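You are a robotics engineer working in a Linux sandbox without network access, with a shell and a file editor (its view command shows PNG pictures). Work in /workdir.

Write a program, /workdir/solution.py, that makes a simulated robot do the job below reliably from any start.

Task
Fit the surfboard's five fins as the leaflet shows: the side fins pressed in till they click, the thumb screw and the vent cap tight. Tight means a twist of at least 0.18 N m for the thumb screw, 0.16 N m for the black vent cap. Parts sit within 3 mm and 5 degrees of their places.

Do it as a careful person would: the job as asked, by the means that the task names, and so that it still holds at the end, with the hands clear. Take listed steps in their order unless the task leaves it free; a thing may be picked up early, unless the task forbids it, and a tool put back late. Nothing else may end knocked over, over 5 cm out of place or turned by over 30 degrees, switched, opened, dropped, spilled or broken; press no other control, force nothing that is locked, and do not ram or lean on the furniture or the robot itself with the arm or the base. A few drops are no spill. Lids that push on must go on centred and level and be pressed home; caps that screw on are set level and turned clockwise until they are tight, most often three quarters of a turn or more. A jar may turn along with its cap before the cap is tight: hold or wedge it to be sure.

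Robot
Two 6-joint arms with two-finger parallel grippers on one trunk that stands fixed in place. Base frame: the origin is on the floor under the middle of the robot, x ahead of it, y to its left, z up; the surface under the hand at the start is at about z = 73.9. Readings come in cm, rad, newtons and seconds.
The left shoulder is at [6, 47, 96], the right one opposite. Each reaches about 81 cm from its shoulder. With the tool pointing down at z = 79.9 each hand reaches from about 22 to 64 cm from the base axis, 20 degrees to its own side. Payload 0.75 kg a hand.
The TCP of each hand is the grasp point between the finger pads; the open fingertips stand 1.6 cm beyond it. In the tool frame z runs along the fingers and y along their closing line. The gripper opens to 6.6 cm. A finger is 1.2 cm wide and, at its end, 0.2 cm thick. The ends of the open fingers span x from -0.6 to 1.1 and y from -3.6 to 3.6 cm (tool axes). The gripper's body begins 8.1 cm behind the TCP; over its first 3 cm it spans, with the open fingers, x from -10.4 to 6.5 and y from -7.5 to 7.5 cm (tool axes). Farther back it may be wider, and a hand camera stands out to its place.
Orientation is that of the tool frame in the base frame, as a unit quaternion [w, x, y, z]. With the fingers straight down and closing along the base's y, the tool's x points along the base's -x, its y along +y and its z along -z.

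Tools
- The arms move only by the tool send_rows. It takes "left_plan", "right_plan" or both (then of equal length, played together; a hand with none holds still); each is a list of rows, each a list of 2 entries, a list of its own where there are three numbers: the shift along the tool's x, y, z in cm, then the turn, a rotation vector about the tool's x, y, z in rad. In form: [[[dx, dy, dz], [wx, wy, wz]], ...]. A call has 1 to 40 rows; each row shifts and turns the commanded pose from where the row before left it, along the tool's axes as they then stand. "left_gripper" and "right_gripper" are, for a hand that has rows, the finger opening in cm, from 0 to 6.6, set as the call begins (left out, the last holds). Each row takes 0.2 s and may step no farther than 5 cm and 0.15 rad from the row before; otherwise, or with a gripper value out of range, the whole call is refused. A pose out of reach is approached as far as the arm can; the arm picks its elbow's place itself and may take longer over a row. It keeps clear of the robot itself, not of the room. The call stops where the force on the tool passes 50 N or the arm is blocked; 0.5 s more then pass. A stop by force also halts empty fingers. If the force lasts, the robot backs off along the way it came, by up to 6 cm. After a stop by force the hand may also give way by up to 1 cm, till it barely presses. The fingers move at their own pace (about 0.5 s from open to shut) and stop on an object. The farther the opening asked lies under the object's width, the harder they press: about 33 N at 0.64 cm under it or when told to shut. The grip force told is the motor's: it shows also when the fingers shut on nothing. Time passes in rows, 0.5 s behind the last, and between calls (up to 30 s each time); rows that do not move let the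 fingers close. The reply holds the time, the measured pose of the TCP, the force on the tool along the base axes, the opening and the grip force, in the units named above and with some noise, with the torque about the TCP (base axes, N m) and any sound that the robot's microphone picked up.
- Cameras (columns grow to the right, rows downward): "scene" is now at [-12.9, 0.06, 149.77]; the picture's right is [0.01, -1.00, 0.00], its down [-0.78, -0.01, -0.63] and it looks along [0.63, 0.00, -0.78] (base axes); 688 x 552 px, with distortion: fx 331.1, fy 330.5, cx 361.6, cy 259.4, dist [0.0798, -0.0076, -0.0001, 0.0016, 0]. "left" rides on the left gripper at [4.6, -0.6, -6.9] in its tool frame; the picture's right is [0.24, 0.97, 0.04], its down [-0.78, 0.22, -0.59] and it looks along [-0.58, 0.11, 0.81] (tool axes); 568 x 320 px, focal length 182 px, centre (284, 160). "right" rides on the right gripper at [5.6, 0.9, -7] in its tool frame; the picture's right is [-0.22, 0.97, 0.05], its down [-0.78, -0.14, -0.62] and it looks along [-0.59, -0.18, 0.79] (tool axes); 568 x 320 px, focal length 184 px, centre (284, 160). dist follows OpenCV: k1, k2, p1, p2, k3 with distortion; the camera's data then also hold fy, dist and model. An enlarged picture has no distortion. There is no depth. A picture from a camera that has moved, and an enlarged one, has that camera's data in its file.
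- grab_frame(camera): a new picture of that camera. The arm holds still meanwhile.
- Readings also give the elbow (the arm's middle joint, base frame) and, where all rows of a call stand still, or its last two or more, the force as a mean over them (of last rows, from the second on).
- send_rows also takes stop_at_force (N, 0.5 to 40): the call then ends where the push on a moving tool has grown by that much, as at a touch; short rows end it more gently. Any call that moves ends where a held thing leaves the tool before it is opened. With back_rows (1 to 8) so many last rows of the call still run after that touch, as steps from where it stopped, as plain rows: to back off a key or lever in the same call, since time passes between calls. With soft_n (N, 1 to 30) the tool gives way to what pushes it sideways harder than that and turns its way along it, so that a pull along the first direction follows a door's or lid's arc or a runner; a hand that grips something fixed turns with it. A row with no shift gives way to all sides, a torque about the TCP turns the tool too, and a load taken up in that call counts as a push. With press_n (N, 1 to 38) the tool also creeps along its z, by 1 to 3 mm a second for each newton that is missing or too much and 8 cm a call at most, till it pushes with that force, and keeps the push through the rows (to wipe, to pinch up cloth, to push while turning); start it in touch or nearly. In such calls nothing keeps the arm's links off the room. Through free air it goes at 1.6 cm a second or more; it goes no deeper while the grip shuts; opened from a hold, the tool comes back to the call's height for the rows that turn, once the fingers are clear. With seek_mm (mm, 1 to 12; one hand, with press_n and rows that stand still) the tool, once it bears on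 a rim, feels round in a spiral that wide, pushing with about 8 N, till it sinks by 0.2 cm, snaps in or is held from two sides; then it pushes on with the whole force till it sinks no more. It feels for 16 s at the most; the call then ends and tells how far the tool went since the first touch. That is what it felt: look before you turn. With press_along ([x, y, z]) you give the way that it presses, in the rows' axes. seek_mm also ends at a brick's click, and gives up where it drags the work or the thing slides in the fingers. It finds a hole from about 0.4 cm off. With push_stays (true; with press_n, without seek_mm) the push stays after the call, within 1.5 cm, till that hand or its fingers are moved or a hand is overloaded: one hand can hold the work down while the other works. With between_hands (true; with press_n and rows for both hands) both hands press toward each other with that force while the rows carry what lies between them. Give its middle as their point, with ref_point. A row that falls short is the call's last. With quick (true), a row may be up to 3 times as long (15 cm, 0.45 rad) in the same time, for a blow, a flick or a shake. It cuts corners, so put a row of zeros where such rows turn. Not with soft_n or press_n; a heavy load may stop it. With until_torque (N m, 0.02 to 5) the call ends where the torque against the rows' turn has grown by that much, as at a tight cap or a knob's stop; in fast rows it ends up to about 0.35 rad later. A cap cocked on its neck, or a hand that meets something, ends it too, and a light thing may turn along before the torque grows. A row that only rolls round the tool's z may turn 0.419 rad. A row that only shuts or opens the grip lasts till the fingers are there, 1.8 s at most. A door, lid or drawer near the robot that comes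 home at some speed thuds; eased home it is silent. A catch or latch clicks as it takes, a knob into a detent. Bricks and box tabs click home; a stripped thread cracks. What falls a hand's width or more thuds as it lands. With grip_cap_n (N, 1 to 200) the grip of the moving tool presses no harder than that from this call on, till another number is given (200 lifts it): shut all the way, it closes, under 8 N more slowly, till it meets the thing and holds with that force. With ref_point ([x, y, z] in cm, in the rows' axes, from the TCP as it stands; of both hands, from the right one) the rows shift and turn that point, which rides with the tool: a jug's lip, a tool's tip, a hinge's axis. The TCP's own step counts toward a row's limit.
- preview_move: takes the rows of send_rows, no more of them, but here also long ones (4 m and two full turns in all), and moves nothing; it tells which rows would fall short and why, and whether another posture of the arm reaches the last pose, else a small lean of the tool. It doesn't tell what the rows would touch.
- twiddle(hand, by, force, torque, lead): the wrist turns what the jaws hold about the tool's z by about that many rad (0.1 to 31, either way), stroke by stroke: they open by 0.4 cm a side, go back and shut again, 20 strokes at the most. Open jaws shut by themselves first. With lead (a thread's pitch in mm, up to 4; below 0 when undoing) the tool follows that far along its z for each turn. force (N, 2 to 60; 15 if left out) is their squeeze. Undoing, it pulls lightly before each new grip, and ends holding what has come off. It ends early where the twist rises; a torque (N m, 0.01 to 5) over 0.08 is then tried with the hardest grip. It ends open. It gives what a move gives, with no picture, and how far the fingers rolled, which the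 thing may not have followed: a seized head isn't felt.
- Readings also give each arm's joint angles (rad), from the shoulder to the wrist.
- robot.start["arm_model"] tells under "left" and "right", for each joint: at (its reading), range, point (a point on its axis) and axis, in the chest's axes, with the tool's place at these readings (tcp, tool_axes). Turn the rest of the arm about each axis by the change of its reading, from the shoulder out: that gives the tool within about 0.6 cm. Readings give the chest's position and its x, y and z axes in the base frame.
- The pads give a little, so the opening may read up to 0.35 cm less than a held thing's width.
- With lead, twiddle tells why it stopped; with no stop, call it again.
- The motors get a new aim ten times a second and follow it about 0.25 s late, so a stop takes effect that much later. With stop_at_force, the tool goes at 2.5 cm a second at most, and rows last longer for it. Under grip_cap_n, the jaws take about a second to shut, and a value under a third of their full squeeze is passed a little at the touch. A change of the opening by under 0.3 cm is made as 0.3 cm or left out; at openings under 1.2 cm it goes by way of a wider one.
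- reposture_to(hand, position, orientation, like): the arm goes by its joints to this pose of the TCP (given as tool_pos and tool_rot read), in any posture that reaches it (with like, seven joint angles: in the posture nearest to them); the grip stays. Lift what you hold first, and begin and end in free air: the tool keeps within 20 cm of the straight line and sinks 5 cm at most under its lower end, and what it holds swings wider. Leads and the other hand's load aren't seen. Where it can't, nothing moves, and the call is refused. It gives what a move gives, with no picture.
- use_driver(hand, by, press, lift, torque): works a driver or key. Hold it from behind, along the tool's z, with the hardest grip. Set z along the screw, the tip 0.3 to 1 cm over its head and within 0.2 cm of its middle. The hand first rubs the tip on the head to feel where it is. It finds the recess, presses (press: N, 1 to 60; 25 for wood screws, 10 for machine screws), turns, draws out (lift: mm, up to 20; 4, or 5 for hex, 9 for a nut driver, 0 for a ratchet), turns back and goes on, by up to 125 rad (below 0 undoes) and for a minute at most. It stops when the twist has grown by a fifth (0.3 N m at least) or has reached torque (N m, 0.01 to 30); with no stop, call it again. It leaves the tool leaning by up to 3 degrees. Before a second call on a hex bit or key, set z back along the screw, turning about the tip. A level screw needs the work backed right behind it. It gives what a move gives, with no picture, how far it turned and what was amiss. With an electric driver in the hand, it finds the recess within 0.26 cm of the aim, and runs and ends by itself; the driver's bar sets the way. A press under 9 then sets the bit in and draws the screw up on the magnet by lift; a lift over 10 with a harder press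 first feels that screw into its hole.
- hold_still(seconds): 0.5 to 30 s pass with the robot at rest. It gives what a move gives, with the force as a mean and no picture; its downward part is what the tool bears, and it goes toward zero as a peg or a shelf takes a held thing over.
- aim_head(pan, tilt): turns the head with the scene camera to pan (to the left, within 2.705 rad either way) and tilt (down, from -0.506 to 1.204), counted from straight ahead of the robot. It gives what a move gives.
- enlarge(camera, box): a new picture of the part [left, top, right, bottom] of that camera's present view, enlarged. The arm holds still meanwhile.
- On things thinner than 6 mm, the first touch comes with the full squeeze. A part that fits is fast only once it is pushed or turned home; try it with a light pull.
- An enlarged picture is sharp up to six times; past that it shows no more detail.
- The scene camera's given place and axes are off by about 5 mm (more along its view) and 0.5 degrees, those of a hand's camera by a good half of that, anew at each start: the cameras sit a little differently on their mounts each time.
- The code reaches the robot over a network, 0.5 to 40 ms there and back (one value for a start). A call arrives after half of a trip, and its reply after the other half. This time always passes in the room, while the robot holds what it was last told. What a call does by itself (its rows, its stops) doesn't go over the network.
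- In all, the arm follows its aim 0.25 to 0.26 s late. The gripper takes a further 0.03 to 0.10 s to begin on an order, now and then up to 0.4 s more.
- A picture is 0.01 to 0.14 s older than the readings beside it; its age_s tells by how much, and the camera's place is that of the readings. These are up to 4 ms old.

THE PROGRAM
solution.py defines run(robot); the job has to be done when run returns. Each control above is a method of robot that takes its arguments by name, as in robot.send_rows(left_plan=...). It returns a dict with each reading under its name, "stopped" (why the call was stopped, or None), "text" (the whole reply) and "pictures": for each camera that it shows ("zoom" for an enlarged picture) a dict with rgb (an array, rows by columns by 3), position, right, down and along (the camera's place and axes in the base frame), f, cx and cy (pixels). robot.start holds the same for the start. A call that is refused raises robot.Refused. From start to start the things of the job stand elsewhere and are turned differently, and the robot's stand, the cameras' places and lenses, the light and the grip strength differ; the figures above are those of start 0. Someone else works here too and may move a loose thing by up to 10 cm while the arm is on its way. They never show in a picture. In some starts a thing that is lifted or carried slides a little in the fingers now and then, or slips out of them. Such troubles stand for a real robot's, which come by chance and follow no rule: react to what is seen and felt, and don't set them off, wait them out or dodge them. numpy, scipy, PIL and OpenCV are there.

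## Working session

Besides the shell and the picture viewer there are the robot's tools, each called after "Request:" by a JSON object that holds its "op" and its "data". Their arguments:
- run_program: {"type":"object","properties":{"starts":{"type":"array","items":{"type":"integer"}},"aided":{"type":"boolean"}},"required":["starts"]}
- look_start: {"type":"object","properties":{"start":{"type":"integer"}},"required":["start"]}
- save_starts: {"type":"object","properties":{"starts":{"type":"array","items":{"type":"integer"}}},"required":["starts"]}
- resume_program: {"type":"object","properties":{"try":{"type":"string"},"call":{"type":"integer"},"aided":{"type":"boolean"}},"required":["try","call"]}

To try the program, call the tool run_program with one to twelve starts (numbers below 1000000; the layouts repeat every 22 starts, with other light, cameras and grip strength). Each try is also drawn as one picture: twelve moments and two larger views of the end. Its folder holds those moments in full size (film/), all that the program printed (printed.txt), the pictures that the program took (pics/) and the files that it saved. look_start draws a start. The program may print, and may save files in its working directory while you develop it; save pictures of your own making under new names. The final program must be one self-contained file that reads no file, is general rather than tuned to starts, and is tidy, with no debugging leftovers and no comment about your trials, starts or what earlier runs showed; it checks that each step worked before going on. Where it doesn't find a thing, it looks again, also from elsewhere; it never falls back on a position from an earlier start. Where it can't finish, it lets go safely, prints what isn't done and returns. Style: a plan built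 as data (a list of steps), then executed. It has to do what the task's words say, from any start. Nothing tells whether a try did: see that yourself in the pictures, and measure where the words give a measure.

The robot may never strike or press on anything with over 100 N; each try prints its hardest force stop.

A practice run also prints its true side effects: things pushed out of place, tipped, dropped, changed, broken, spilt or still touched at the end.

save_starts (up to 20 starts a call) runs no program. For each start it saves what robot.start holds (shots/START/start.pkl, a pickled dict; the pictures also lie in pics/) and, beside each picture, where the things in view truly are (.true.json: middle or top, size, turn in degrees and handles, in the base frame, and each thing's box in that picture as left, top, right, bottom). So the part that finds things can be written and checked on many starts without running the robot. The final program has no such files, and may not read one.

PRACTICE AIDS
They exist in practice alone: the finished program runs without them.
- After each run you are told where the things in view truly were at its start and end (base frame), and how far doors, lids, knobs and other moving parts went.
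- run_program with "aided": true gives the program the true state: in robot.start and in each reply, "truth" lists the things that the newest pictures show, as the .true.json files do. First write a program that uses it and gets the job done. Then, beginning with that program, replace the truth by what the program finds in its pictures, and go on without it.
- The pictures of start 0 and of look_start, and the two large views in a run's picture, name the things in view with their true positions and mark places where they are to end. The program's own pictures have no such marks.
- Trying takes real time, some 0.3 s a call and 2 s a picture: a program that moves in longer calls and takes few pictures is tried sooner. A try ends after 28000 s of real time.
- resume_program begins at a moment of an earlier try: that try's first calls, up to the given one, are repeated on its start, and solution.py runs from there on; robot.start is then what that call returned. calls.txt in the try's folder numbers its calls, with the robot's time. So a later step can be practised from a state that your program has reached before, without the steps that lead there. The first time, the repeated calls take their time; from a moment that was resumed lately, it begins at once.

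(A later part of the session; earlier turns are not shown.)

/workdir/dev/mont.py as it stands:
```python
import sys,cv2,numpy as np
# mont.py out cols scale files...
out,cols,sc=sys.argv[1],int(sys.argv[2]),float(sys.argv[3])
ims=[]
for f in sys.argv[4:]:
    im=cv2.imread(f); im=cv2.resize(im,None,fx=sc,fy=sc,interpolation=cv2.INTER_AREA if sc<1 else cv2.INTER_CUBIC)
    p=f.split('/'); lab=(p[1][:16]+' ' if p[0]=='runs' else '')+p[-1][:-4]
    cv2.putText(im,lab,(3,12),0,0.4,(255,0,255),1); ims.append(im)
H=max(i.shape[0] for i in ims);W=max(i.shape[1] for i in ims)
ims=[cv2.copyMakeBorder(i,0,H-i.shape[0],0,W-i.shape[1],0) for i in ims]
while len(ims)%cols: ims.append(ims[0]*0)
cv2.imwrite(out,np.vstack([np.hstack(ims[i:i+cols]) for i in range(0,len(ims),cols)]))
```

Request:
{"op": "run_program", "data": {"starts": [0,1,2,3,4,5,6,7,8,9,10], "aided": true}}

```text
start 0: the program ran to its end; ended at 6 s after 13 calls; force stops 0; side effects: none; picture: runs/005_start0/film.png
truly, at the start (base frame, cm): red centre fin middle [54.3, 4.2, 81.8], turned -90.0 degrees; orange fin middle [31.4, 2.2, 80.9], turned -90.0 degrees; orange fin middle [37.0, 2.2, 80.9], turned -90.0 degrees; yellow fin middle [42.6, 2.5, 79.6], turned -90.0 degrees; yellow fin middle [48.2, 2.5, 79.6], turned -90.0 degrees; thumb screw middle [29.5, -14.4, 76.4], turned -139.0 degrees; black vent cap middle [34.9, -12.8, 76.4], turned 54.0 degrees; screw holder middle [32.2, -13.6, 75.0], turned -73.0 degrees; fin holder middle [42.6, 3.4, 75.1], turned -90.0 degrees
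truly, at the end (base frame, cm): red centre fin middle [54.3, 4.2, 81.8], turned -90.0 degrees; orange fin middle [31.4, 2.2, 80.9], turned -90.0 degrees; orange fin middle [37.0, 2.2, 80.9], turned -90.0 degrees; yellow fin middle [42.6, 2.5, 79.6], turned -90.0 degrees; yellow fin middle [48.2, 2.5, 79.6], turned -90.0 degrees; thumb screw middle [29.5, -14.4, 76.4], turned -139.0 degrees; black vent cap middle [34.9, -12.8, 76.4], turned 54.0 degrees; screw holder middle [32.2, -13.6, 75.0], turned -73.0 degrees

start 1: the program ran to its end; ended at 6 s after 13 calls; force stops 0; side effects: none; picture: runs/005_start1/film.png
truly, at the start (base frame, cm): red centre fin middle [54.8, -4.9, 81.4], turned -89.0 degrees; orange fin middle [31.9, -7.3, 80.4], turned -89.0 degrees; orange fin middle [37.5, -7.2, 80.4], turned -89.0 degrees; yellow fin middle [43.1, -6.8, 79.2], turned -89.0 degrees; yellow fin middle [48.8, -6.7, 79.2], turned -89.0 degrees; thumb screw middle [48.5, -23.2, 75.9], turned -1.0 degrees; black vent cap middle [53.1, -20.0, 75.9], turned 69.0 degrees; fin holder middle [43.1, -5.9, 74.7], turned -89.0 degrees; screw holder middle [50.8, -21.6, 74.6], turned -55.0 degrees
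truly, at the end (base frame, cm): red centre fin middle [54.8, -4.9, 81.4], turned -89.0 degrees; orange fin middle [31.9, -7.3, 80.4], turned -89.0 degrees; orange fin middle [37.5, -7.2, 80.4], turned -89.0 degrees; yellow fin middle [43.1, -6.8, 79.2], turned -89.0 degrees; yellow fin middle [48.8, -6.7, 79.2], turned -89.0 degrees; thumb screw middle [48.5, -23.2, 75.9], turned -1.0 degrees; black vent cap middle [53.1, -20.0, 75.9], turned 69.0 degrees; screw holder middle [50.8, -21.6, 74.6], turned -55.0 degrees

start 2: the program ran to its end; ended at 6 s after 13 calls; force stops 0; side effects: none; picture: runs/005_start2/film.png
truly, at the start (base frame, cm): red centre fin middle [60.5, -6.5, 82.2], turned -86.0 degrees; orange fin middle [37.5, -10.0, 81.2], turned -86.0 degrees; orange fin middle [43.2, -9.7, 81.2], turned -86.0 degrees; yellow fin middle [48.8, -9.0, 80.0], turned -87.0 degrees; yellow fin middle [54.5, -8.6, 80.0], turned -86.0 degrees; thumb screw middle [37.4, -24.3, 76.7], turned -58.0 degrees; black vent cap middle [42.7, -26.5, 76.7], turned -79.0 degrees; screw holder middle [40.1, -25.4, 75.4], turned -113.0 degrees; fin holder middle [48.7, -8.1, 75.5], turned -86.0 degrees
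truly, at the end (base frame, cm): red centre fin middle [60.5, -6.5, 82.2], turned -86.0 degrees; orange fin middle [37.5, -10.0, 81.2], turned -86.0 degrees; orange fin middle [43.2, -9.7, 81.2], turned -86.0 degrees; yellow fin middle [48.8, -9.0, 80.0], turned -87.0 degrees; yellow fin middle [54.5, -8.6, 80.0], turned -86.0 degrees; thumb screw middle [37.4, -24.3, 76.7], turned -58.0 degrees; black vent cap middle [42.7, -26.5, 76.7], turned -79.0 degrees; screw holder middle [40.1, -25.4, 75.4], turned -113.0 degrees

start 3: the program ran to its end; ended at 6 s after 13 calls; force stops 0; side effects: none; picture: runs/005_start3/film.png
truly, at the start (base frame, cm): red centre fin middle [59.4, -8.5, 82.2], turned -94.0 degrees; orange fin middle [34.5, -8.8, 81.2], turned -94.0 degrees; orange fin middle [40.6, -9.2, 81.2], turned -94.0 degrees; yellow fin middle [46.6, -9.4, 79.8], turned -94.0 degrees; yellow fin middle [52.7, -9.8, 79.8], turned -94.0 degrees; thumb screw middle [32.6, -23.1, 76.3], turned -63.0 degrees; black vent cap middle [38.5, -24.4, 76.3], turned -124.0 degrees; screw holder middle [35.6, -23.7, 74.9], turned -102.0 degrees; fin holder middle [46.7, -8.4, 75.0], turned -94.0 degrees
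truly, at the end (base frame, cm): red centre fin middle [59.4, -8.5, 82.2], turned -94.0 degrees; orange fin middle [34.5, -8.8, 81.2], turned -94.0 degrees; orange fin middle [40.6, -9.2, 81.2], turned -94.0 degrees; yellow fin middle [46.6, -9.4, 79.8], turned -94.0 degrees; yellow fin middle [52.7, -9.8, 79.8], turned -94.0 degrees; thumb screw middle [32.6, -23.1, 76.3], turned -63.0 degrees; black vent cap middle [38.5, -24.4, 76.3], turned -124.0 degrees; screw holder middle [35.6, -23.7, 74.9], turned -102.0 degrees

start 4: the program ran to its end; ended at 6 s after 13 calls; force stops 0; side effects: none; picture: runs/005_start4/film.png
truly, at the start (base frame, cm): red centre fin middle [59.9, -1.1, 81.7], turned -70.0 degrees; orange fin middle [37.1, -11.6, 80.7], turned -70.0 degrees; orange fin middle [42.9, -9.5, 80.7], turned -70.0 degrees; yellow fin middle [48.5, -7.2, 79.3], turned -70.0 degrees; yellow fin middle [54.3, -5.1, 79.3], turned -70.0 degrees; thumb screw middle [42.1, -28.6, 75.7], turned -75.0 degrees; black vent cap middle [48.1, -29.6, 75.7], turned 87.0 degrees; fin holder middle [48.2, -6.2, 74.4], turned -70.0 degrees; screw holder middle [45.1, -29.1, 74.3], turned -100.0 degrees
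truly, at the end (base frame, cm): red centre fin middle [59.9, -1.1, 81.7], turned -70.0 degrees; orange fin middle [37.1, -11.6, 80.7], turned -70.0 degrees; orange fin middle [42.9, -9.5, 80.7], turned -70.0 degrees; yellow fin middle [48.5, -7.2, 79.3], turned -70.0 degrees; yellow fin middle [54.3, -5.1, 79.3], turned -70.0 degrees; thumb screw middle [42.1, -28.6, 75.7], turned -75.0 degrees; black vent cap middle [48.1, -29.6, 75.7], turned 87.0 degrees; screw holder middle [45.1, -29.1, 74.3], turned -100.0 degrees

start 5: the program ran to its end; ended at 6 s after 13 calls; force stops 0; side effects: none; picture: runs/005_start5/film.png
truly, at the start (base frame, cm): red centre fin middle [61.9, -7.4, 81.6], turned -106.0 degrees; orange fin middle [38.6, -2.9, 80.6], turned -107.0 degrees; orange fin middle [44.2, -4.5, 80.6], turned -106.0 degrees; yellow fin middle [49.8, -5.8, 79.3], turned -106.0 degrees; yellow fin middle [55.3, -7.4, 79.3], turned -106.0 degrees; thumb screw middle [36.0, -23.2, 75.9], turned 149.0 degrees; black vent cap middle [41.5, -25.2, 75.9], turned -148.0 degrees; screw holder middle [38.8, -24.2, 74.6], turned -110.0 degrees; fin holder middle [50.1, -4.9, 74.7], turned -106.0 degrees
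truly, at the end (base frame, cm): red centre fin middle [61.9, -7.4, 81.6], turned -106.0 degrees; orange fin middle [38.6, -2.9, 80.6], turned -107.0 degrees; orange fin middle [44.2, -4.5, 80.6], turned -106.0 degrees; yellow fin middle [49.8, -5.8, 79.3], turned -106.0 degrees; yellow fin middle [55.3, -7.4, 79.3], turned -106.0 degrees; thumb screw middle [36.0, -23.2, 75.9], turned 149.0 degrees; black vent cap middle [41.5, -25.2, 75.9], turned -148.0 degrees; screw holder middle [38.8, -24.2, 74.6], turned -110.0 degrees

start 6: the program ran to its end; ended at 6 s after 13 calls; force stops 0; side effects: none; picture: runs/005_start6/film.png
truly, at the start (base frame, cm): red centre fin middle [61.5, -5.2, 83.9], turned -88.0 degrees; orange fin middle [35.7, -8.4, 82.8], turned -88.0 degrees; orange fin middle [42.1, -8.2, 82.8], turned -88.0 degrees; yellow fin middle [48.4, -7.6, 81.4], turned -88.0 degrees; yellow fin middle [54.7, -7.4, 81.4], turned -88.0 degrees; thumb screw middle [54.7, -26.0, 77.7], turned -73.0 degrees; black vent cap middle [60.6, -28.3, 77.7], turned -154.0 degrees; fin holder middle [48.4, -6.6, 76.4], turned -88.0 degrees; screw holder middle [57.6, -27.1, 76.2], turned -111.0 degrees
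truly, at the end (base frame, cm): red centre fin middle [61.5, -5.2, 83.9], turned -88.0 degrees; orange fin middle [35.7, -8.4, 82.8], turned -88.0 degrees; orange fin middle [42.1, -8.2, 82.8], turned -88.0 degrees; yellow fin middle [48.4, -7.6, 81.4], turned -88.0 degrees; yellow fin middle [54.7, -7.4, 81.4], turned -88.0 degrees; thumb screw middle [54.7, -26.0, 77.7], turned -73.0 degrees; black vent cap middle [60.6, -28.3, 77.7], turned -154.0 degrees

start 7: the program ran to its end; ended at 6 s after 13 calls; force stops 0; side effects: none; picture: runs/005_start7/film.png
truly, at the start (base frame, cm): red centre fin middle [60.4, -10.7, 82.7], turned -106.0 degrees; orange fin middle [36.2, -6.1, 81.6], turned -106.0 degrees; orange fin middle [42.0, -7.7, 81.6], turned -106.0 degrees; yellow fin middle [47.8, -9.0, 80.3], turned -106.0 degrees; yellow fin middle [53.6, -10.7, 80.3], turned -106.0 degrees; thumb screw middle [47.2, -23.7, 76.8], turned 169.0 degrees; black vent cap middle [53.1, -24.8, 76.8], turned 167.0 degrees; screw holder middle [50.2, -24.3, 75.4], turned -101.0 degrees; fin holder middle [48.1, -8.1, 75.5], turned -106.0 degrees
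truly, at the end (base frame, cm): red centre fin middle [60.4, -10.7, 82.7], turned -106.0 degrees; orange fin middle [36.2, -6.1, 81.6], turned -106.0 degrees; orange fin middle [42.0, -7.7, 81.6], turned -106.0 degrees; yellow fin middle [47.8, -9.0, 80.3], turned -106.0 degrees; yellow fin middle [53.6, -10.7, 80.3], turned -106.0 degrees; thumb screw middle [47.2, -23.7, 76.8], turned 169.0 degrees; black vent cap middle [53.1, -24.8, 76.8], turned 167.0 degrees; screw holder middle [50.2, -24.3, 75.4], turned -101.0 degrees

start 8: the program ran to its end; ended at 6 s after 13 calls; force stops 0; side effects: none; picture: runs/005_start8/film.png
truly, at the start (base frame, cm): red centre fin middle [58.3, -10.2, 82.6], turned -103.0 degrees; orange fin middle [33.2, -6.8, 81.5], turned -103.0 degrees; orange fin middle [39.2, -8.1, 81.5], turned -103.0 degrees; yellow fin middle [45.3, -9.2, 80.1], turned -103.0 degrees; yellow fin middle [51.3, -10.6, 80.1], turned -103.0 degrees; thumb screw middle [39.7, -25.3, 76.5], turned -10.0 degrees; black vent cap middle [45.2, -28.3, 76.5], turned -110.0 degrees; screw holder middle [42.5, -26.8, 75.1], turned -119.0 degrees; fin holder middle [45.5, -8.2, 75.2], turned -103.0 degrees; leaflet middle [74.0, -16.6, 87.8], turned -95.0 degrees
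truly, at the end (base frame, cm): red centre fin middle [58.3, -10.2, 82.6], turned -103.0 degrees; orange fin middle [33.2, -6.8, 81.5], turned -103.0 degrees; orange fin middle [39.2, -8.1, 81.5], turned -103.0 degrees; yellow fin middle [45.3, -9.2, 80.1], turned -103.0 degrees; yellow fin middle [51.3, -10.6, 80.1], turned -103.0 degrees; thumb screw middle [39.7, -25.3, 76.5], turned -10.0 degrees; black vent cap middle [45.2, -28.3, 76.5], turned -110.0 degrees; screw holder middle [42.5, -26.8, 75.1], turned -119.0 degrees

start 9: the program ran to its end; ended at 6 s after 13 calls; force stops 0; side effects: none; picture: runs/005_start9/film.png
truly, at the start (base frame, cm): red centre fin middle [55.2, -2.9, 82.1], turned -111.0 degrees; orange fin middle [31.8, 3.9, 81.1], turned -111.0 degrees; orange fin middle [37.4, 1.7, 81.1], turned -111.0 degrees; yellow fin middle [43.0, -0.1, 79.8], turned -111.0 degrees; yellow fin middle [48.5, -2.3, 79.8], turned -111.0 degrees; thumb screw middle [51.8, -26.5, 76.4], turned 115.0 degrees; black vent cap middle [56.6, -23.0, 76.4], turned 94.0 degrees; fin holder middle [43.4, 0.8, 75.1], turned -111.0 degrees; screw holder middle [54.2, -24.8, 75.0], turned -53.0 degrees
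truly, at the end (base frame, cm): red centre fin middle [55.2, -2.9, 82.1], turned -111.0 degrees; orange fin middle [31.8, 3.9, 81.1], turned -111.0 degrees; orange fin middle [37.4, 1.7, 81.1], turned -111.0 degrees; yellow fin middle [43.0, -0.1, 79.8], turned -111.0 degrees; yellow fin middle [48.5, -2.3, 79.8], turned -111.0 degrees; thumb screw middle [51.8, -26.5, 76.4], turned 115.0 degrees; black vent cap middle [56.6, -23.0, 76.4], turned 94.0 degrees

start 10: the program ran to its end; ended at 6 s after 13 calls; force stops 0; side effects: none; picture: runs/005_start10/film.png
truly, at the start (base frame, cm): red centre fin middle [60.9, -4.4, 82.4], turned -86.0 degrees; orange fin middle [35.7, -8.2, 81.3], turned -86.0 degrees; orange fin middle [41.9, -7.8, 81.3], turned -86.0 degrees; yellow fin middle [48.1, -7.1, 79.9], turned -86.0 degrees; yellow fin middle [54.3, -6.7, 79.9], turned -86.0 degrees; thumb screw middle [45.0, -27.1, 76.3], turned 153.0 degrees; black vent cap middle [50.5, -30.0, 76.3], turned 155.0 degrees; screw holder middle [47.8, -28.5, 74.9], turned -119.0 degrees; fin holder middle [48.0, -6.0, 75.0], turned -86.0 degrees
truly, at the end (base frame, cm): red centre fin middle [60.9, -4.4, 82.4], turned -86.0 degrees; orange fin middle [35.7, -8.2, 81.3], turned -86.0 degrees; orange fin middle [41.9, -7.8, 81.3], turned -86.0 degrees; yellow fin middle [48.1, -7.1, 79.9], turned -86.0 degrees; yellow fin middle [54.3, -6.7, 79.9], turned -86.0 degrees; thumb screw middle [45.0, -27.1, 76.3], turned 153.0 degrees; black vent cap middle [50.5, -30.0, 76.3], turned 155.0 degrees; screw holder middle [47.8, -28.5, 74.9], turned -119.0 degrees
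```

Request:
{"op": "run_program", "data": {"starts": [11,12,13,14,15,16,17,18,19,20,21], "aided": true}}

```text
start 11: the program ran to its end; ended at 6 s after 13 calls; force stops 0; side effects: none; picture: runs/006_start11/film.png
truly, at the start (base frame, cm): red centre fin middle [57.5, -1.8, 81.7], turned -84.0 degrees; orange fin middle [34.1, -6.3, 80.7], turned -84.0 degrees; orange fin middle [39.9, -5.7, 80.7], turned -84.0 degrees; yellow fin middle [45.6, -4.8, 79.4], turned -82.0 degrees; yellow fin middle [51.4, -4.2, 79.4], turned -84.0 degrees; thumb screw middle [50.2, -23.9, 76.0], turned 44.0 degrees; black vent cap middle [56.0, -23.6, 76.0], turned 67.0 degrees; fin holder middle [45.5, -3.9, 74.7], turned -84.0 degrees; screw holder middle [53.1, -23.8, 74.6], turned -86.0 degrees
truly, at the end (base frame, cm): red centre fin middle [57.5, -1.8, 81.7], turned -84.0 degrees; orange fin middle [34.1, -6.3, 80.7], turned -84.0 degrees; orange fin middle [39.9, -5.7, 80.7], turned -84.0 degrees; yellow fin middle [45.6, -4.8, 79.4], turned -82.0 degrees; yellow fin middle [51.4, -4.2, 79.4], turned -84.0 degrees; thumb screw middle [50.2, -23.9, 76.0], turned 44.0 degrees; black vent cap middle [56.0, -23.6, 76.0], turned 67.0 degrees

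start 12: the program ran to its end; ended at 6 s after 13 calls; force stops 0; side effects: none; picture: runs/006_start12/film.png
truly, at the start (base frame, cm): red centre fin middle [52.4, -1.6, 81.1], turned -85.0 degrees; orange fin middle [29.3, -5.5, 80.1], turned -85.0 degrees; orange fin middle [35.0, -5.1, 80.1], turned -85.0 degrees; yellow fin middle [40.7, -4.3, 78.9], turned -85.0 degrees; yellow fin middle [46.3, -3.9, 78.9], turned -85.0 degrees; thumb screw middle [45.7, -16.1, 75.6], turned 103.0 degrees; black vent cap middle [51.3, -17.2, 75.6], turned 171.0 degrees; fin holder middle [40.6, -3.4, 74.3], turned -85.0 degrees; screw holder middle [48.5, -16.6, 74.2], turned -101.0 degrees
truly, at the end (base frame, cm): red centre fin middle [52.4, -1.6, 81.1], turned -85.0 degrees; orange fin middle [29.3, -5.5, 80.1], turned -85.0 degrees; orange fin middle [35.0, -5.1, 80.1], turned -85.0 degrees; yellow fin middle [40.7, -4.3, 78.9], turned -85.0 degrees; yellow fin middle [46.3, -3.9, 78.9], turned -85.0 degrees; thumb screw middle [45.7, -16.1, 75.6], turned 103.0 degrees; black vent cap middle [51.3, -17.2, 75.6], turned 171.0 degrees

start 13: the program ran to its end; ended at 6 s after 13 calls; force stops 0; side effects: none; picture: runs/006_start13/film.png
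truly, at the start (base frame, cm): red centre fin middle [62.0, -7.9, 81.2], turned -90.0 degrees; orange fin middle [39.2, -10.1, 80.2], turned -90.0 degrees; orange fin middle [44.8, -10.1, 80.2], turned -90.0 degrees; yellow fin middle [50.4, -9.7, 79.0], turned -90.0 degrees; yellow fin middle [56.0, -9.7, 79.0], turned -90.0 degrees; thumb screw middle [46.3, -24.4, 75.7], turned -52.0 degrees; black vent cap middle [51.6, -22.7, 75.7], turned -126.0 degrees; screw holder middle [48.9, -23.5, 74.4], turned -73.0 degrees; fin holder middle [50.4, -8.8, 74.5], turned -90.0 degrees
truly, at the end (base frame, cm): red centre fin middle [62.0, -7.9, 81.2], turned -90.0 degrees; orange fin middle [39.2, -10.1, 80.2], turned -90.0 degrees; orange fin middle [44.8, -10.1, 80.2], turned -90.0 degrees; yellow fin middle [50.4, -9.7, 79.0], turned -90.0 degrees; yellow fin middle [56.0, -9.7, 79.0], turned -90.0 degrees; thumb screw middle [46.3, -24.4, 75.7], turned -52.0 degrees; black vent cap middle [51.6, -22.7, 75.7], turned -126.0 degrees; screw holder middle [48.9, -23.5, 74.4], turned -73.0 degrees

start 14: the program ran to its end; ended at 6 s after 13 calls; force stops 0; side effects: none; picture: runs/006_start14/film.png
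truly, at the start (base frame, cm): red centre fin middle [57.8, 0.0, 83.2], turned -74.0 degrees; orange fin middle [35.5, -8.6, 82.2], turned -74.0 degrees; orange fin middle [41.1, -7.0, 82.2], turned -74.0 degrees; yellow fin middle [46.6, -5.1, 80.9], turned -74.0 degrees; yellow fin middle [52.3, -3.5, 80.9], turned -74.0 degrees; thumb screw middle [42.4, -24.3, 77.5], turned 21.0 degrees; black vent cap middle [48.1, -25.7, 77.5], turned -1.0 degrees; fin holder middle [46.4, -4.2, 76.2], turned -74.0 degrees; screw holder middle [45.3, -25.0, 76.1], turned -104.0 degrees
truly, at the end (base frame, cm): red centre fin middle [57.8, 0.0, 83.2], turned -74.0 degrees; orange fin middle [35.5, -8.6, 82.2], turned -74.0 degrees; orange fin middle [41.1, -7.0, 82.2], turned -74.0 degrees; yellow fin middle [46.6, -5.1, 80.9], turned -74.0 degrees; yellow fin middle [52.3, -3.5, 80.9], turned -74.0 degrees; thumb screw middle [42.4, -24.3, 77.5], turned 21.0 degrees; black vent cap middle [48.1, -25.7, 77.5], turned -1.0 degrees; screw holder middle [45.3, -25.0, 76.1], turned -104.0 degrees

start 15: the program ran to its end; ended at 6 s after 13 calls; force stops 0; side effects: none; picture: runs/006_start15/film.png
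truly, at the start (base frame, cm): red centre fin middle [62.3, -9.8, 82.3], turned -102.0 degrees; orange fin middle [38.6, -6.8, 81.3], turned -102.0 degrees; orange fin middle [44.3, -8.0, 81.3], turned -102.0 degrees; yellow fin middle [50.1, -9.0, 80.0], turned -102.0 degrees; yellow fin middle [55.7, -10.2, 80.0], turned -102.0 degrees; thumb screw middle [43.0, -26.0, 76.6], turned 43.0 degrees; black vent cap middle [48.3, -23.8, 76.6], turned -30.0 degrees; screw holder middle [45.7, -24.9, 75.3], turned -68.0 degrees; fin holder middle [50.3, -8.0, 75.4], turned -102.0 degrees
truly, at the end (base frame, cm): red centre fin middle [62.3, -9.8, 82.3], turned -102.0 degrees; orange fin middle [38.6, -6.8, 81.3], turned -102.0 degrees; orange fin middle [44.3, -8.0, 81.3], turned -102.0 degrees; yellow fin middle [50.1, -9.0, 80.0], turned -102.0 degrees; yellow fin middle [55.7, -10.2, 80.0], turned -102.0 degrees; thumb screw middle [43.0, -26.0, 76.6], turned 43.0 degrees; black vent cap middle [48.3, -23.8, 76.6], turned -30.0 degrees; screw holder middle [45.7, -24.9, 75.3], turned -68.0 degrees

start 16: the program ran to its end; ended at 6 s after 13 calls; force stops 0; side effects: none; picture: runs/006_start16/film.png
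truly, at the start (base frame, cm): red centre fin middle [55.9, -2.7, 82.8], turned -89.0 degrees; orange fin middle [32.5, -5.3, 81.8], turned -89.0 degrees; orange fin middle [38.2, -5.1, 81.8], turned -89.0 degrees; yellow fin middle [44.0, -4.7, 80.5], turned -89.0 degrees; yellow fin middle [49.7, -4.6, 80.5], turned -89.0 degrees; thumb screw middle [32.6, -27.1, 77.2], turned -162.0 degrees; black vent cap middle [38.0, -29.2, 77.2], turned 168.0 degrees; screw holder middle [35.3, -28.2, 75.9], turned -111.0 degrees; fin holder middle [44.0, -3.8, 76.0], turned -89.0 degrees
truly, at the end (base frame, cm): red centre fin middle [55.9, -2.7, 82.8], turned -89.0 degrees; orange fin middle [32.5, -5.3, 81.8], turned -89.0 degrees; orange fin middle [38.2, -5.1, 81.8], turned -89.0 degrees; yellow fin middle [44.0, -4.7, 80.5], turned -89.0 degrees; yellow fin middle [49.7, -4.6, 80.5], turned -89.0 degrees; thumb screw middle [32.6, -27.1, 77.2], turned -162.0 degrees; black vent cap middle [38.0, -29.2, 77.2], turned 168.0 degrees; screw holder middle [35.3, -28.2, 75.9], turned -111.0 degrees

start 17: the program ran to its end; ended at 6 s after 13 calls; force stops 0; side effects: none; picture: runs/006_start17/film.png
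truly, at the start (base frame, cm): red centre fin middle [54.7, -1.8, 83.1], turned -84.0 degrees; orange fin middle [31.2, -6.4, 82.1], turned -84.0 degrees; orange fin middle [37.0, -5.8, 82.1], turned -84.0 degrees; yellow fin middle [42.8, -4.9, 80.8], turned -84.0 degrees; yellow fin middle [48.6, -4.2, 80.8], turned -84.0 degrees; thumb screw middle [45.0, -22.9, 77.4], turned -148.0 degrees; black vent cap middle [50.8, -21.8, 77.4], turned 152.0 degrees; fin holder middle [42.7, -3.9, 76.1], turned -84.0 degrees; screw holder middle [47.9, -22.4, 76.0], turned -80.0 degrees; leaflet middle [71.5, -13.6, 88.6], turned -96.0 degrees
truly, at the end (base frame, cm): red centre fin middle [54.7, -1.8, 83.1], turned -84.0 degrees; orange fin middle [31.2, -6.4, 82.1], turned -84.0 degrees; orange fin middle [37.0, -5.8, 82.1], turned -84.0 degrees; yellow fin middle [42.8, -4.9, 80.8], turned -84.0 degrees; yellow fin middle [48.6, -4.2, 80.8], turned -84.0 degrees; thumb screw middle [45.0, -22.9, 77.4], turned -148.0 degrees; black vent cap middle [50.8, -21.8, 77.4], turned 152.0 degrees; screw holder middle [47.9, -22.4, 76.0], turned -80.0 degrees

start 18: the program ran to its end; ended at 6 s after 13 calls; force stops 0; side effects: none; picture: runs/006_start18/film.png
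truly, at the start (base frame, cm): red centre fin middle [57.8, 0.1, 82.5], turned -84.0 degrees; orange fin middle [32.1, -5.1, 81.4], turned -84.0 degrees; orange fin middle [38.4, -4.4, 81.4], turned -84.0 degrees; yellow fin middle [44.8, -3.4, 80.0], turned -84.0 degrees; yellow fin middle [51.1, -2.6, 80.0], turned -84.0 degrees; thumb screw middle [34.8, -21.0, 76.3], turned 161.0 degrees; black vent cap middle [40.3, -17.7, 76.3], turned 62.0 degrees; screw holder middle [37.5, -19.4, 74.8], turned -59.0 degrees; fin holder middle [44.6, -2.3, 74.9], turned -84.0 degrees
truly, at the end (base frame, cm): red centre fin middle [57.8, 0.1, 82.5], turned -84.0 degrees; orange fin middle [32.1, -5.1, 81.4], turned -84.0 degrees; orange fin middle [38.4, -4.4, 81.4], turned -84.0 degrees; yellow fin middle [44.8, -3.4, 80.0], turned -84.0 degrees; yellow fin middle [51.1, -2.6, 80.0], turned -84.0 degrees; thumb screw middle [34.8, -21.0, 76.3], turned 161.0 degrees; black vent cap middle [40.3, -17.7, 76.3], turned 62.0 degrees; screw holder middle [37.5, -19.4, 74.8], turned -59.0 degrees

start 19: the program ran to its end; ended at 6 s after 13 calls; force stops 0; side effects: none; picture: runs/006_start19/film.png
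truly, at the start (base frame, cm): red centre fin middle [60.4, -6.2, 83.1], turned -90.0 degrees; orange fin middle [36.3, -8.3, 82.1], turned -90.0 degrees; orange fin middle [42.2, -8.3, 82.1], turned -90.0 degrees; yellow fin middle [48.1, -8.0, 80.8], turned -90.0 degrees; yellow fin middle [54.0, -8.0, 80.8], turned -90.0 degrees; thumb screw middle [39.7, -20.4, 77.4], turned 160.0 degrees; black vent cap middle [45.1, -22.9, 77.4], turned 56.0 degrees; screw holder middle [42.4, -21.6, 76.0], turned -115.0 degrees; fin holder middle [48.1, -7.0, 76.1], turned -90.0 degrees
truly, at the end (base frame, cm): red centre fin middle [60.4, -6.2, 83.1], turned -90.0 degrees; orange fin middle [36.3, -8.3, 82.1], turned -90.0 degrees; orange fin middle [42.2, -8.3, 82.1], turned -90.0 degrees; yellow fin middle [48.1, -8.0, 80.8], turned -90.0 degrees; yellow fin middle [54.0, -8.0, 80.8], turned -90.0 degrees; thumb screw middle [39.7, -20.4, 77.4], turned 160.0 degrees; black vent cap middle [45.1, -22.9, 77.4], turned 56.0 degrees; screw holder middle [42.4, -21.6, 76.0], turned -115.0 degrees

start 20: the program ran to its end; ended at 6 s after 13 calls; force stops 0; side effects: none; picture: runs/006_start20/film.png
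truly, at the start (base frame, cm): red centre fin middle [62.7, -15.9, 80.9], turned -122.0 degrees; orange fin middle [42.5, -5.5, 79.9], turned -122.0 degrees; orange fin middle [47.2, -8.5, 79.9], turned -122.0 degrees; yellow fin middle [52.0, -11.2, 78.7], turned -122.0 degrees; yellow fin middle [56.7, -14.1, 78.7], turned -122.0 degrees; thumb screw middle [38.4, -30.2, 75.5], turned -175.0 degrees; black vent cap middle [43.8, -29.3, 75.5], turned 166.0 degrees; screw holder middle [41.1, -29.7, 74.2], turned -81.0 degrees; fin holder middle [52.5, -10.4, 74.3], turned -122.0 degrees
truly, at the end (base frame, cm): red centre fin middle [62.7, -15.9, 80.9], turned -122.0 degrees; orange fin middle [42.5, -5.5, 79.9], turned -122.0 degrees; orange fin middle [47.2, -8.5, 79.9], turned -122.0 degrees; yellow fin middle [52.0, -11.2, 78.7], turned -122.0 degrees; yellow fin middle [56.7, -14.1, 78.7], turned -122.0 degrees; thumb screw middle [38.4, -30.2, 75.5], turned -175.0 degrees; black vent cap middle [43.8, -29.3, 75.5], turned 166.0 degrees; screw holder middle [41.1, -29.7, 74.2], turned -81.0 degrees

start 21: the program ran to its end; ended at 6 s after 13 calls; force stops 0; side effects: none; picture: runs/006_start21/film.png
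truly, at the start (base frame, cm): red centre fin middle [52.9, 3.7, 82.0], turned -93.0 degrees; orange fin middle [29.4, 2.7, 81.0], turned -93.0 degrees; orange fin middle [35.1, 2.4, 81.0], turned -93.0 degrees; yellow fin middle [40.8, 2.5, 79.7], turned -93.0 degrees; yellow fin middle [46.6, 2.2, 79.7], turned -93.0 degrees; thumb screw middle [49.8, -14.0, 76.4], turned -127.0 degrees; black vent cap middle [54.4, -17.5, 76.4], turned -89.0 degrees; fin holder middle [40.9, 3.4, 75.1], turned -93.0 degrees; screw holder middle [52.1, -15.8, 75.0], turned -127.0 degrees
truly, at the end (base frame, cm): red centre fin middle [52.9, 3.7, 82.0], turned -93.0 degrees; orange fin middle [29.4, 2.7, 81.0], turned -93.0 degrees; orange fin middle [35.1, 2.4, 81.0], turned -93.0 degrees; yellow fin middle [40.8, 2.5, 79.7], turned -93.0 degrees; yellow fin middle [46.6, 2.2, 79.7], turned -93.0 degrees; thumb screw middle [49.8, -14.0, 76.4], turned -127.0 degrees; black vent cap middle [54.4, -17.5, 76.4], turned -89.0 degrees
```

```bash
cd /workdir; mkdir -p survey; for s in $(seq 0 21); do d=$(ls -d runs/00[56]_start$s); ln -sfn ../$d survey/$s; done; python dev/mont.py pics/a.png 6 0.45 $(for s in $(seq 0 21); do echo survey/$s/pics/004_zoom.png; done);  python dev/mont.py pics/b.png 6 0.45 $(for s in $(seq 0 21); do echo survey/$s/pics/009_zoom.png; done)
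```

```text
[ WARN:0@0.009] global loadsave.cpp:275 findDecoder imread_('survey/0/pics/004_zoom.png'): can't open/read file: check file path/integrity
Traceback (most recent call last):
  File "/workdir/dev/mont.py", line 6, in <module>
    im=cv2.imread(f); im=cv2.resize(im,None,fx=sc,fy=sc,interpolation=cv2.INTER_AREA if sc<1 else cv2.INTER_CUBIC)
                         ~~~~~~~~~~^^^^^^^^^^^^^^^^^^^^^^^^^^^^^^^^^^^^^^^^^^^^^^^^^^^^^^^^^^^^^^^^^^^^^^^^^^^^^^^
cv2.error: OpenCV(4.12.0) /io/opencv/modules/imgproc/src/resize.cpp:4208: error: (-215:Assertion failed) !ssize.empty() in function 'resize'
```

View /workdir/pics/a.png

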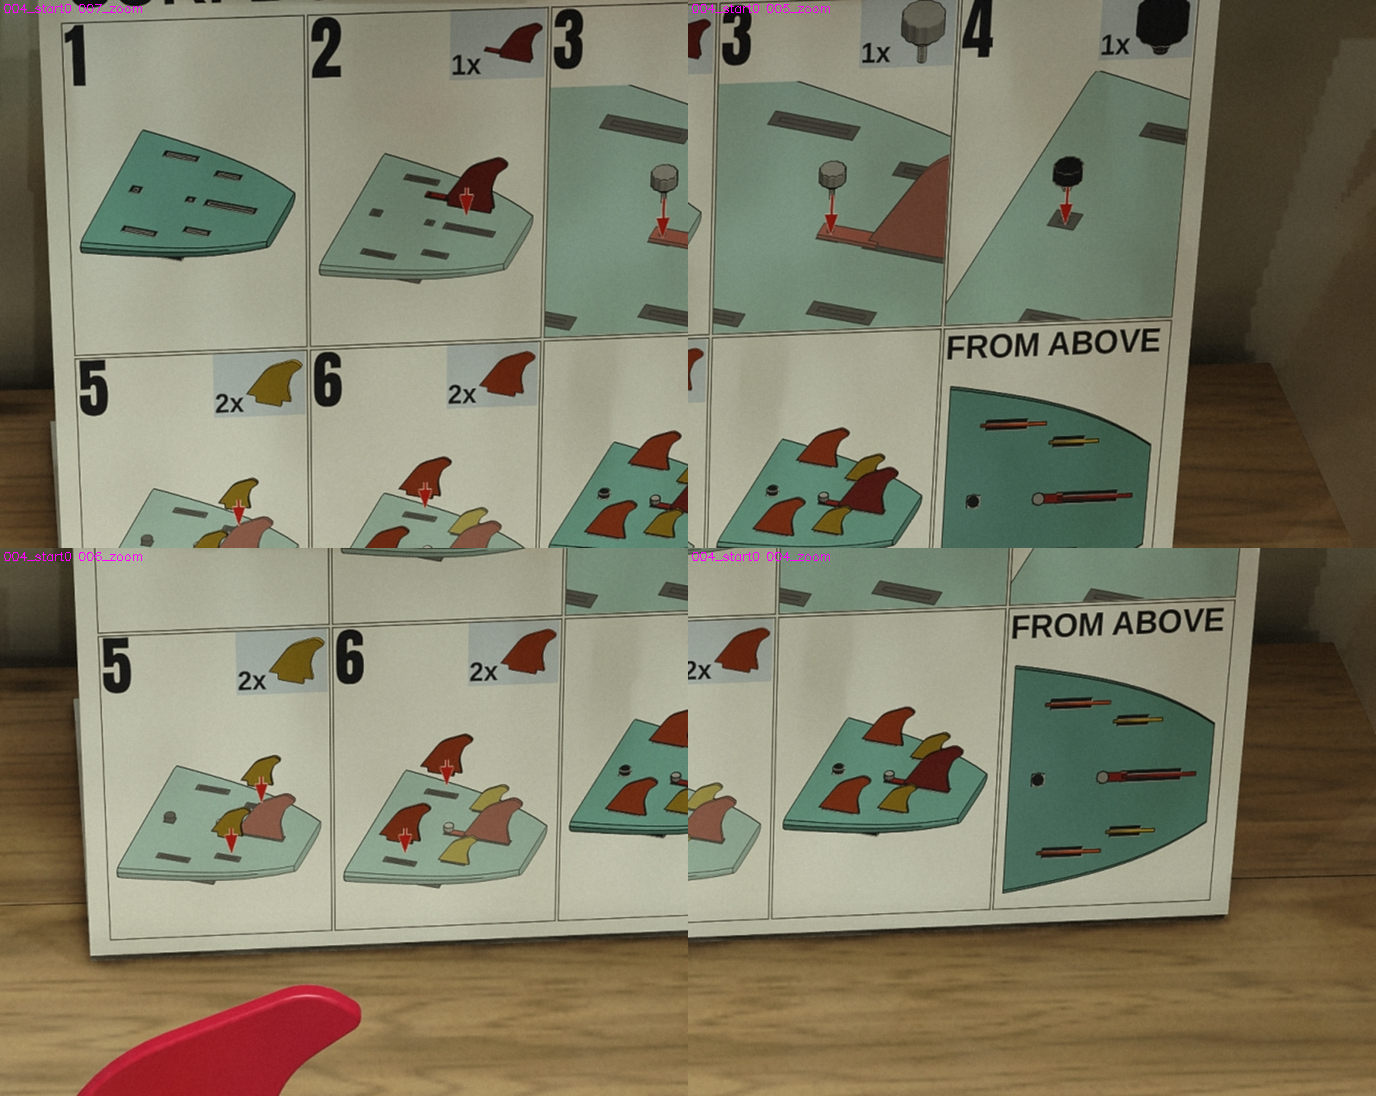

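View /workdir/pics/b.png

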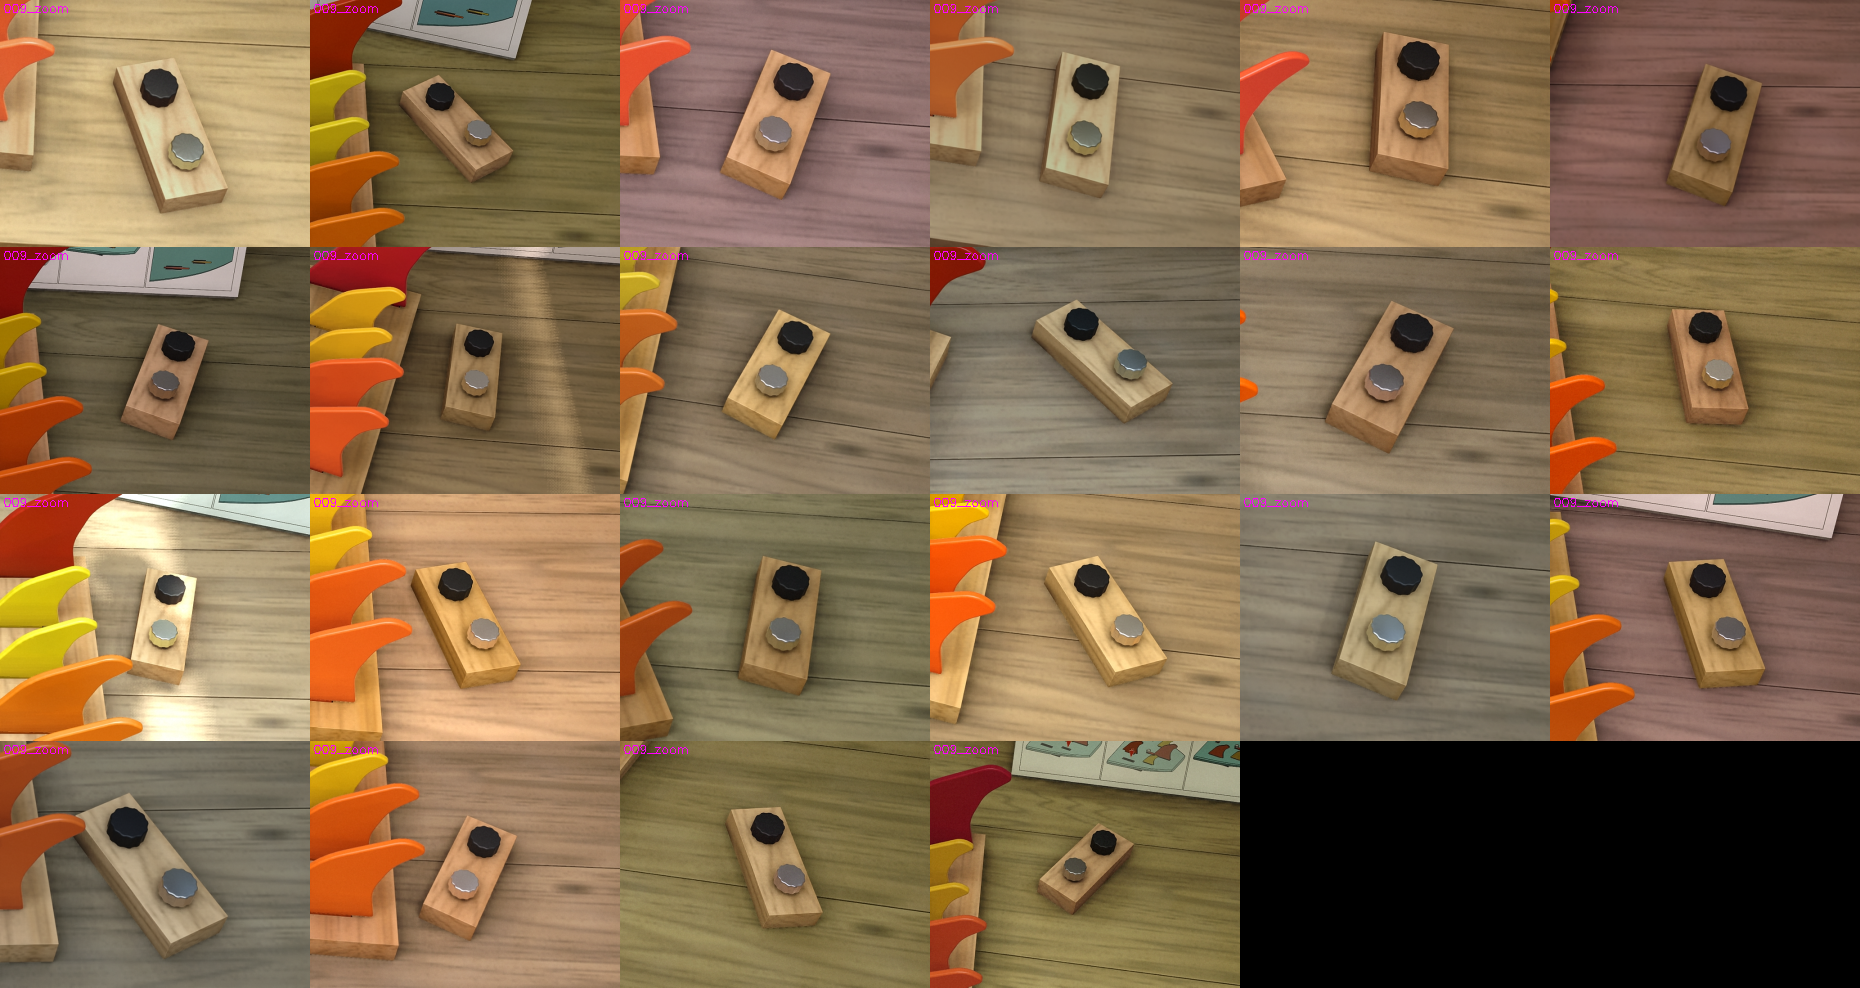

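```bash
cd /workdir; ls survey/0/pics/*.png | xargs -n1 basename | tr '\n' ' '; python dev/mont.py pics/a.png 6 0.45 $(for s in $(seq 0 21); do echo survey/$s/pics/005_zoom.png; done);  python dev/mont.py pics/b.png 6 0.4 $(for s in $(seq 0 21); do echo survey/$s/pics/010_zoom.png; done)
```

```text
000_left.png 000_right.png 000_scene.png 004_scene.png 005_zoom.png 006_zoom.png 007_zoom.png 008_zoom.png 009_zoom.png 010_zoom.png 011_zoom.png 012_zoom.png 013_zoom.png 014_zoom.png 
```

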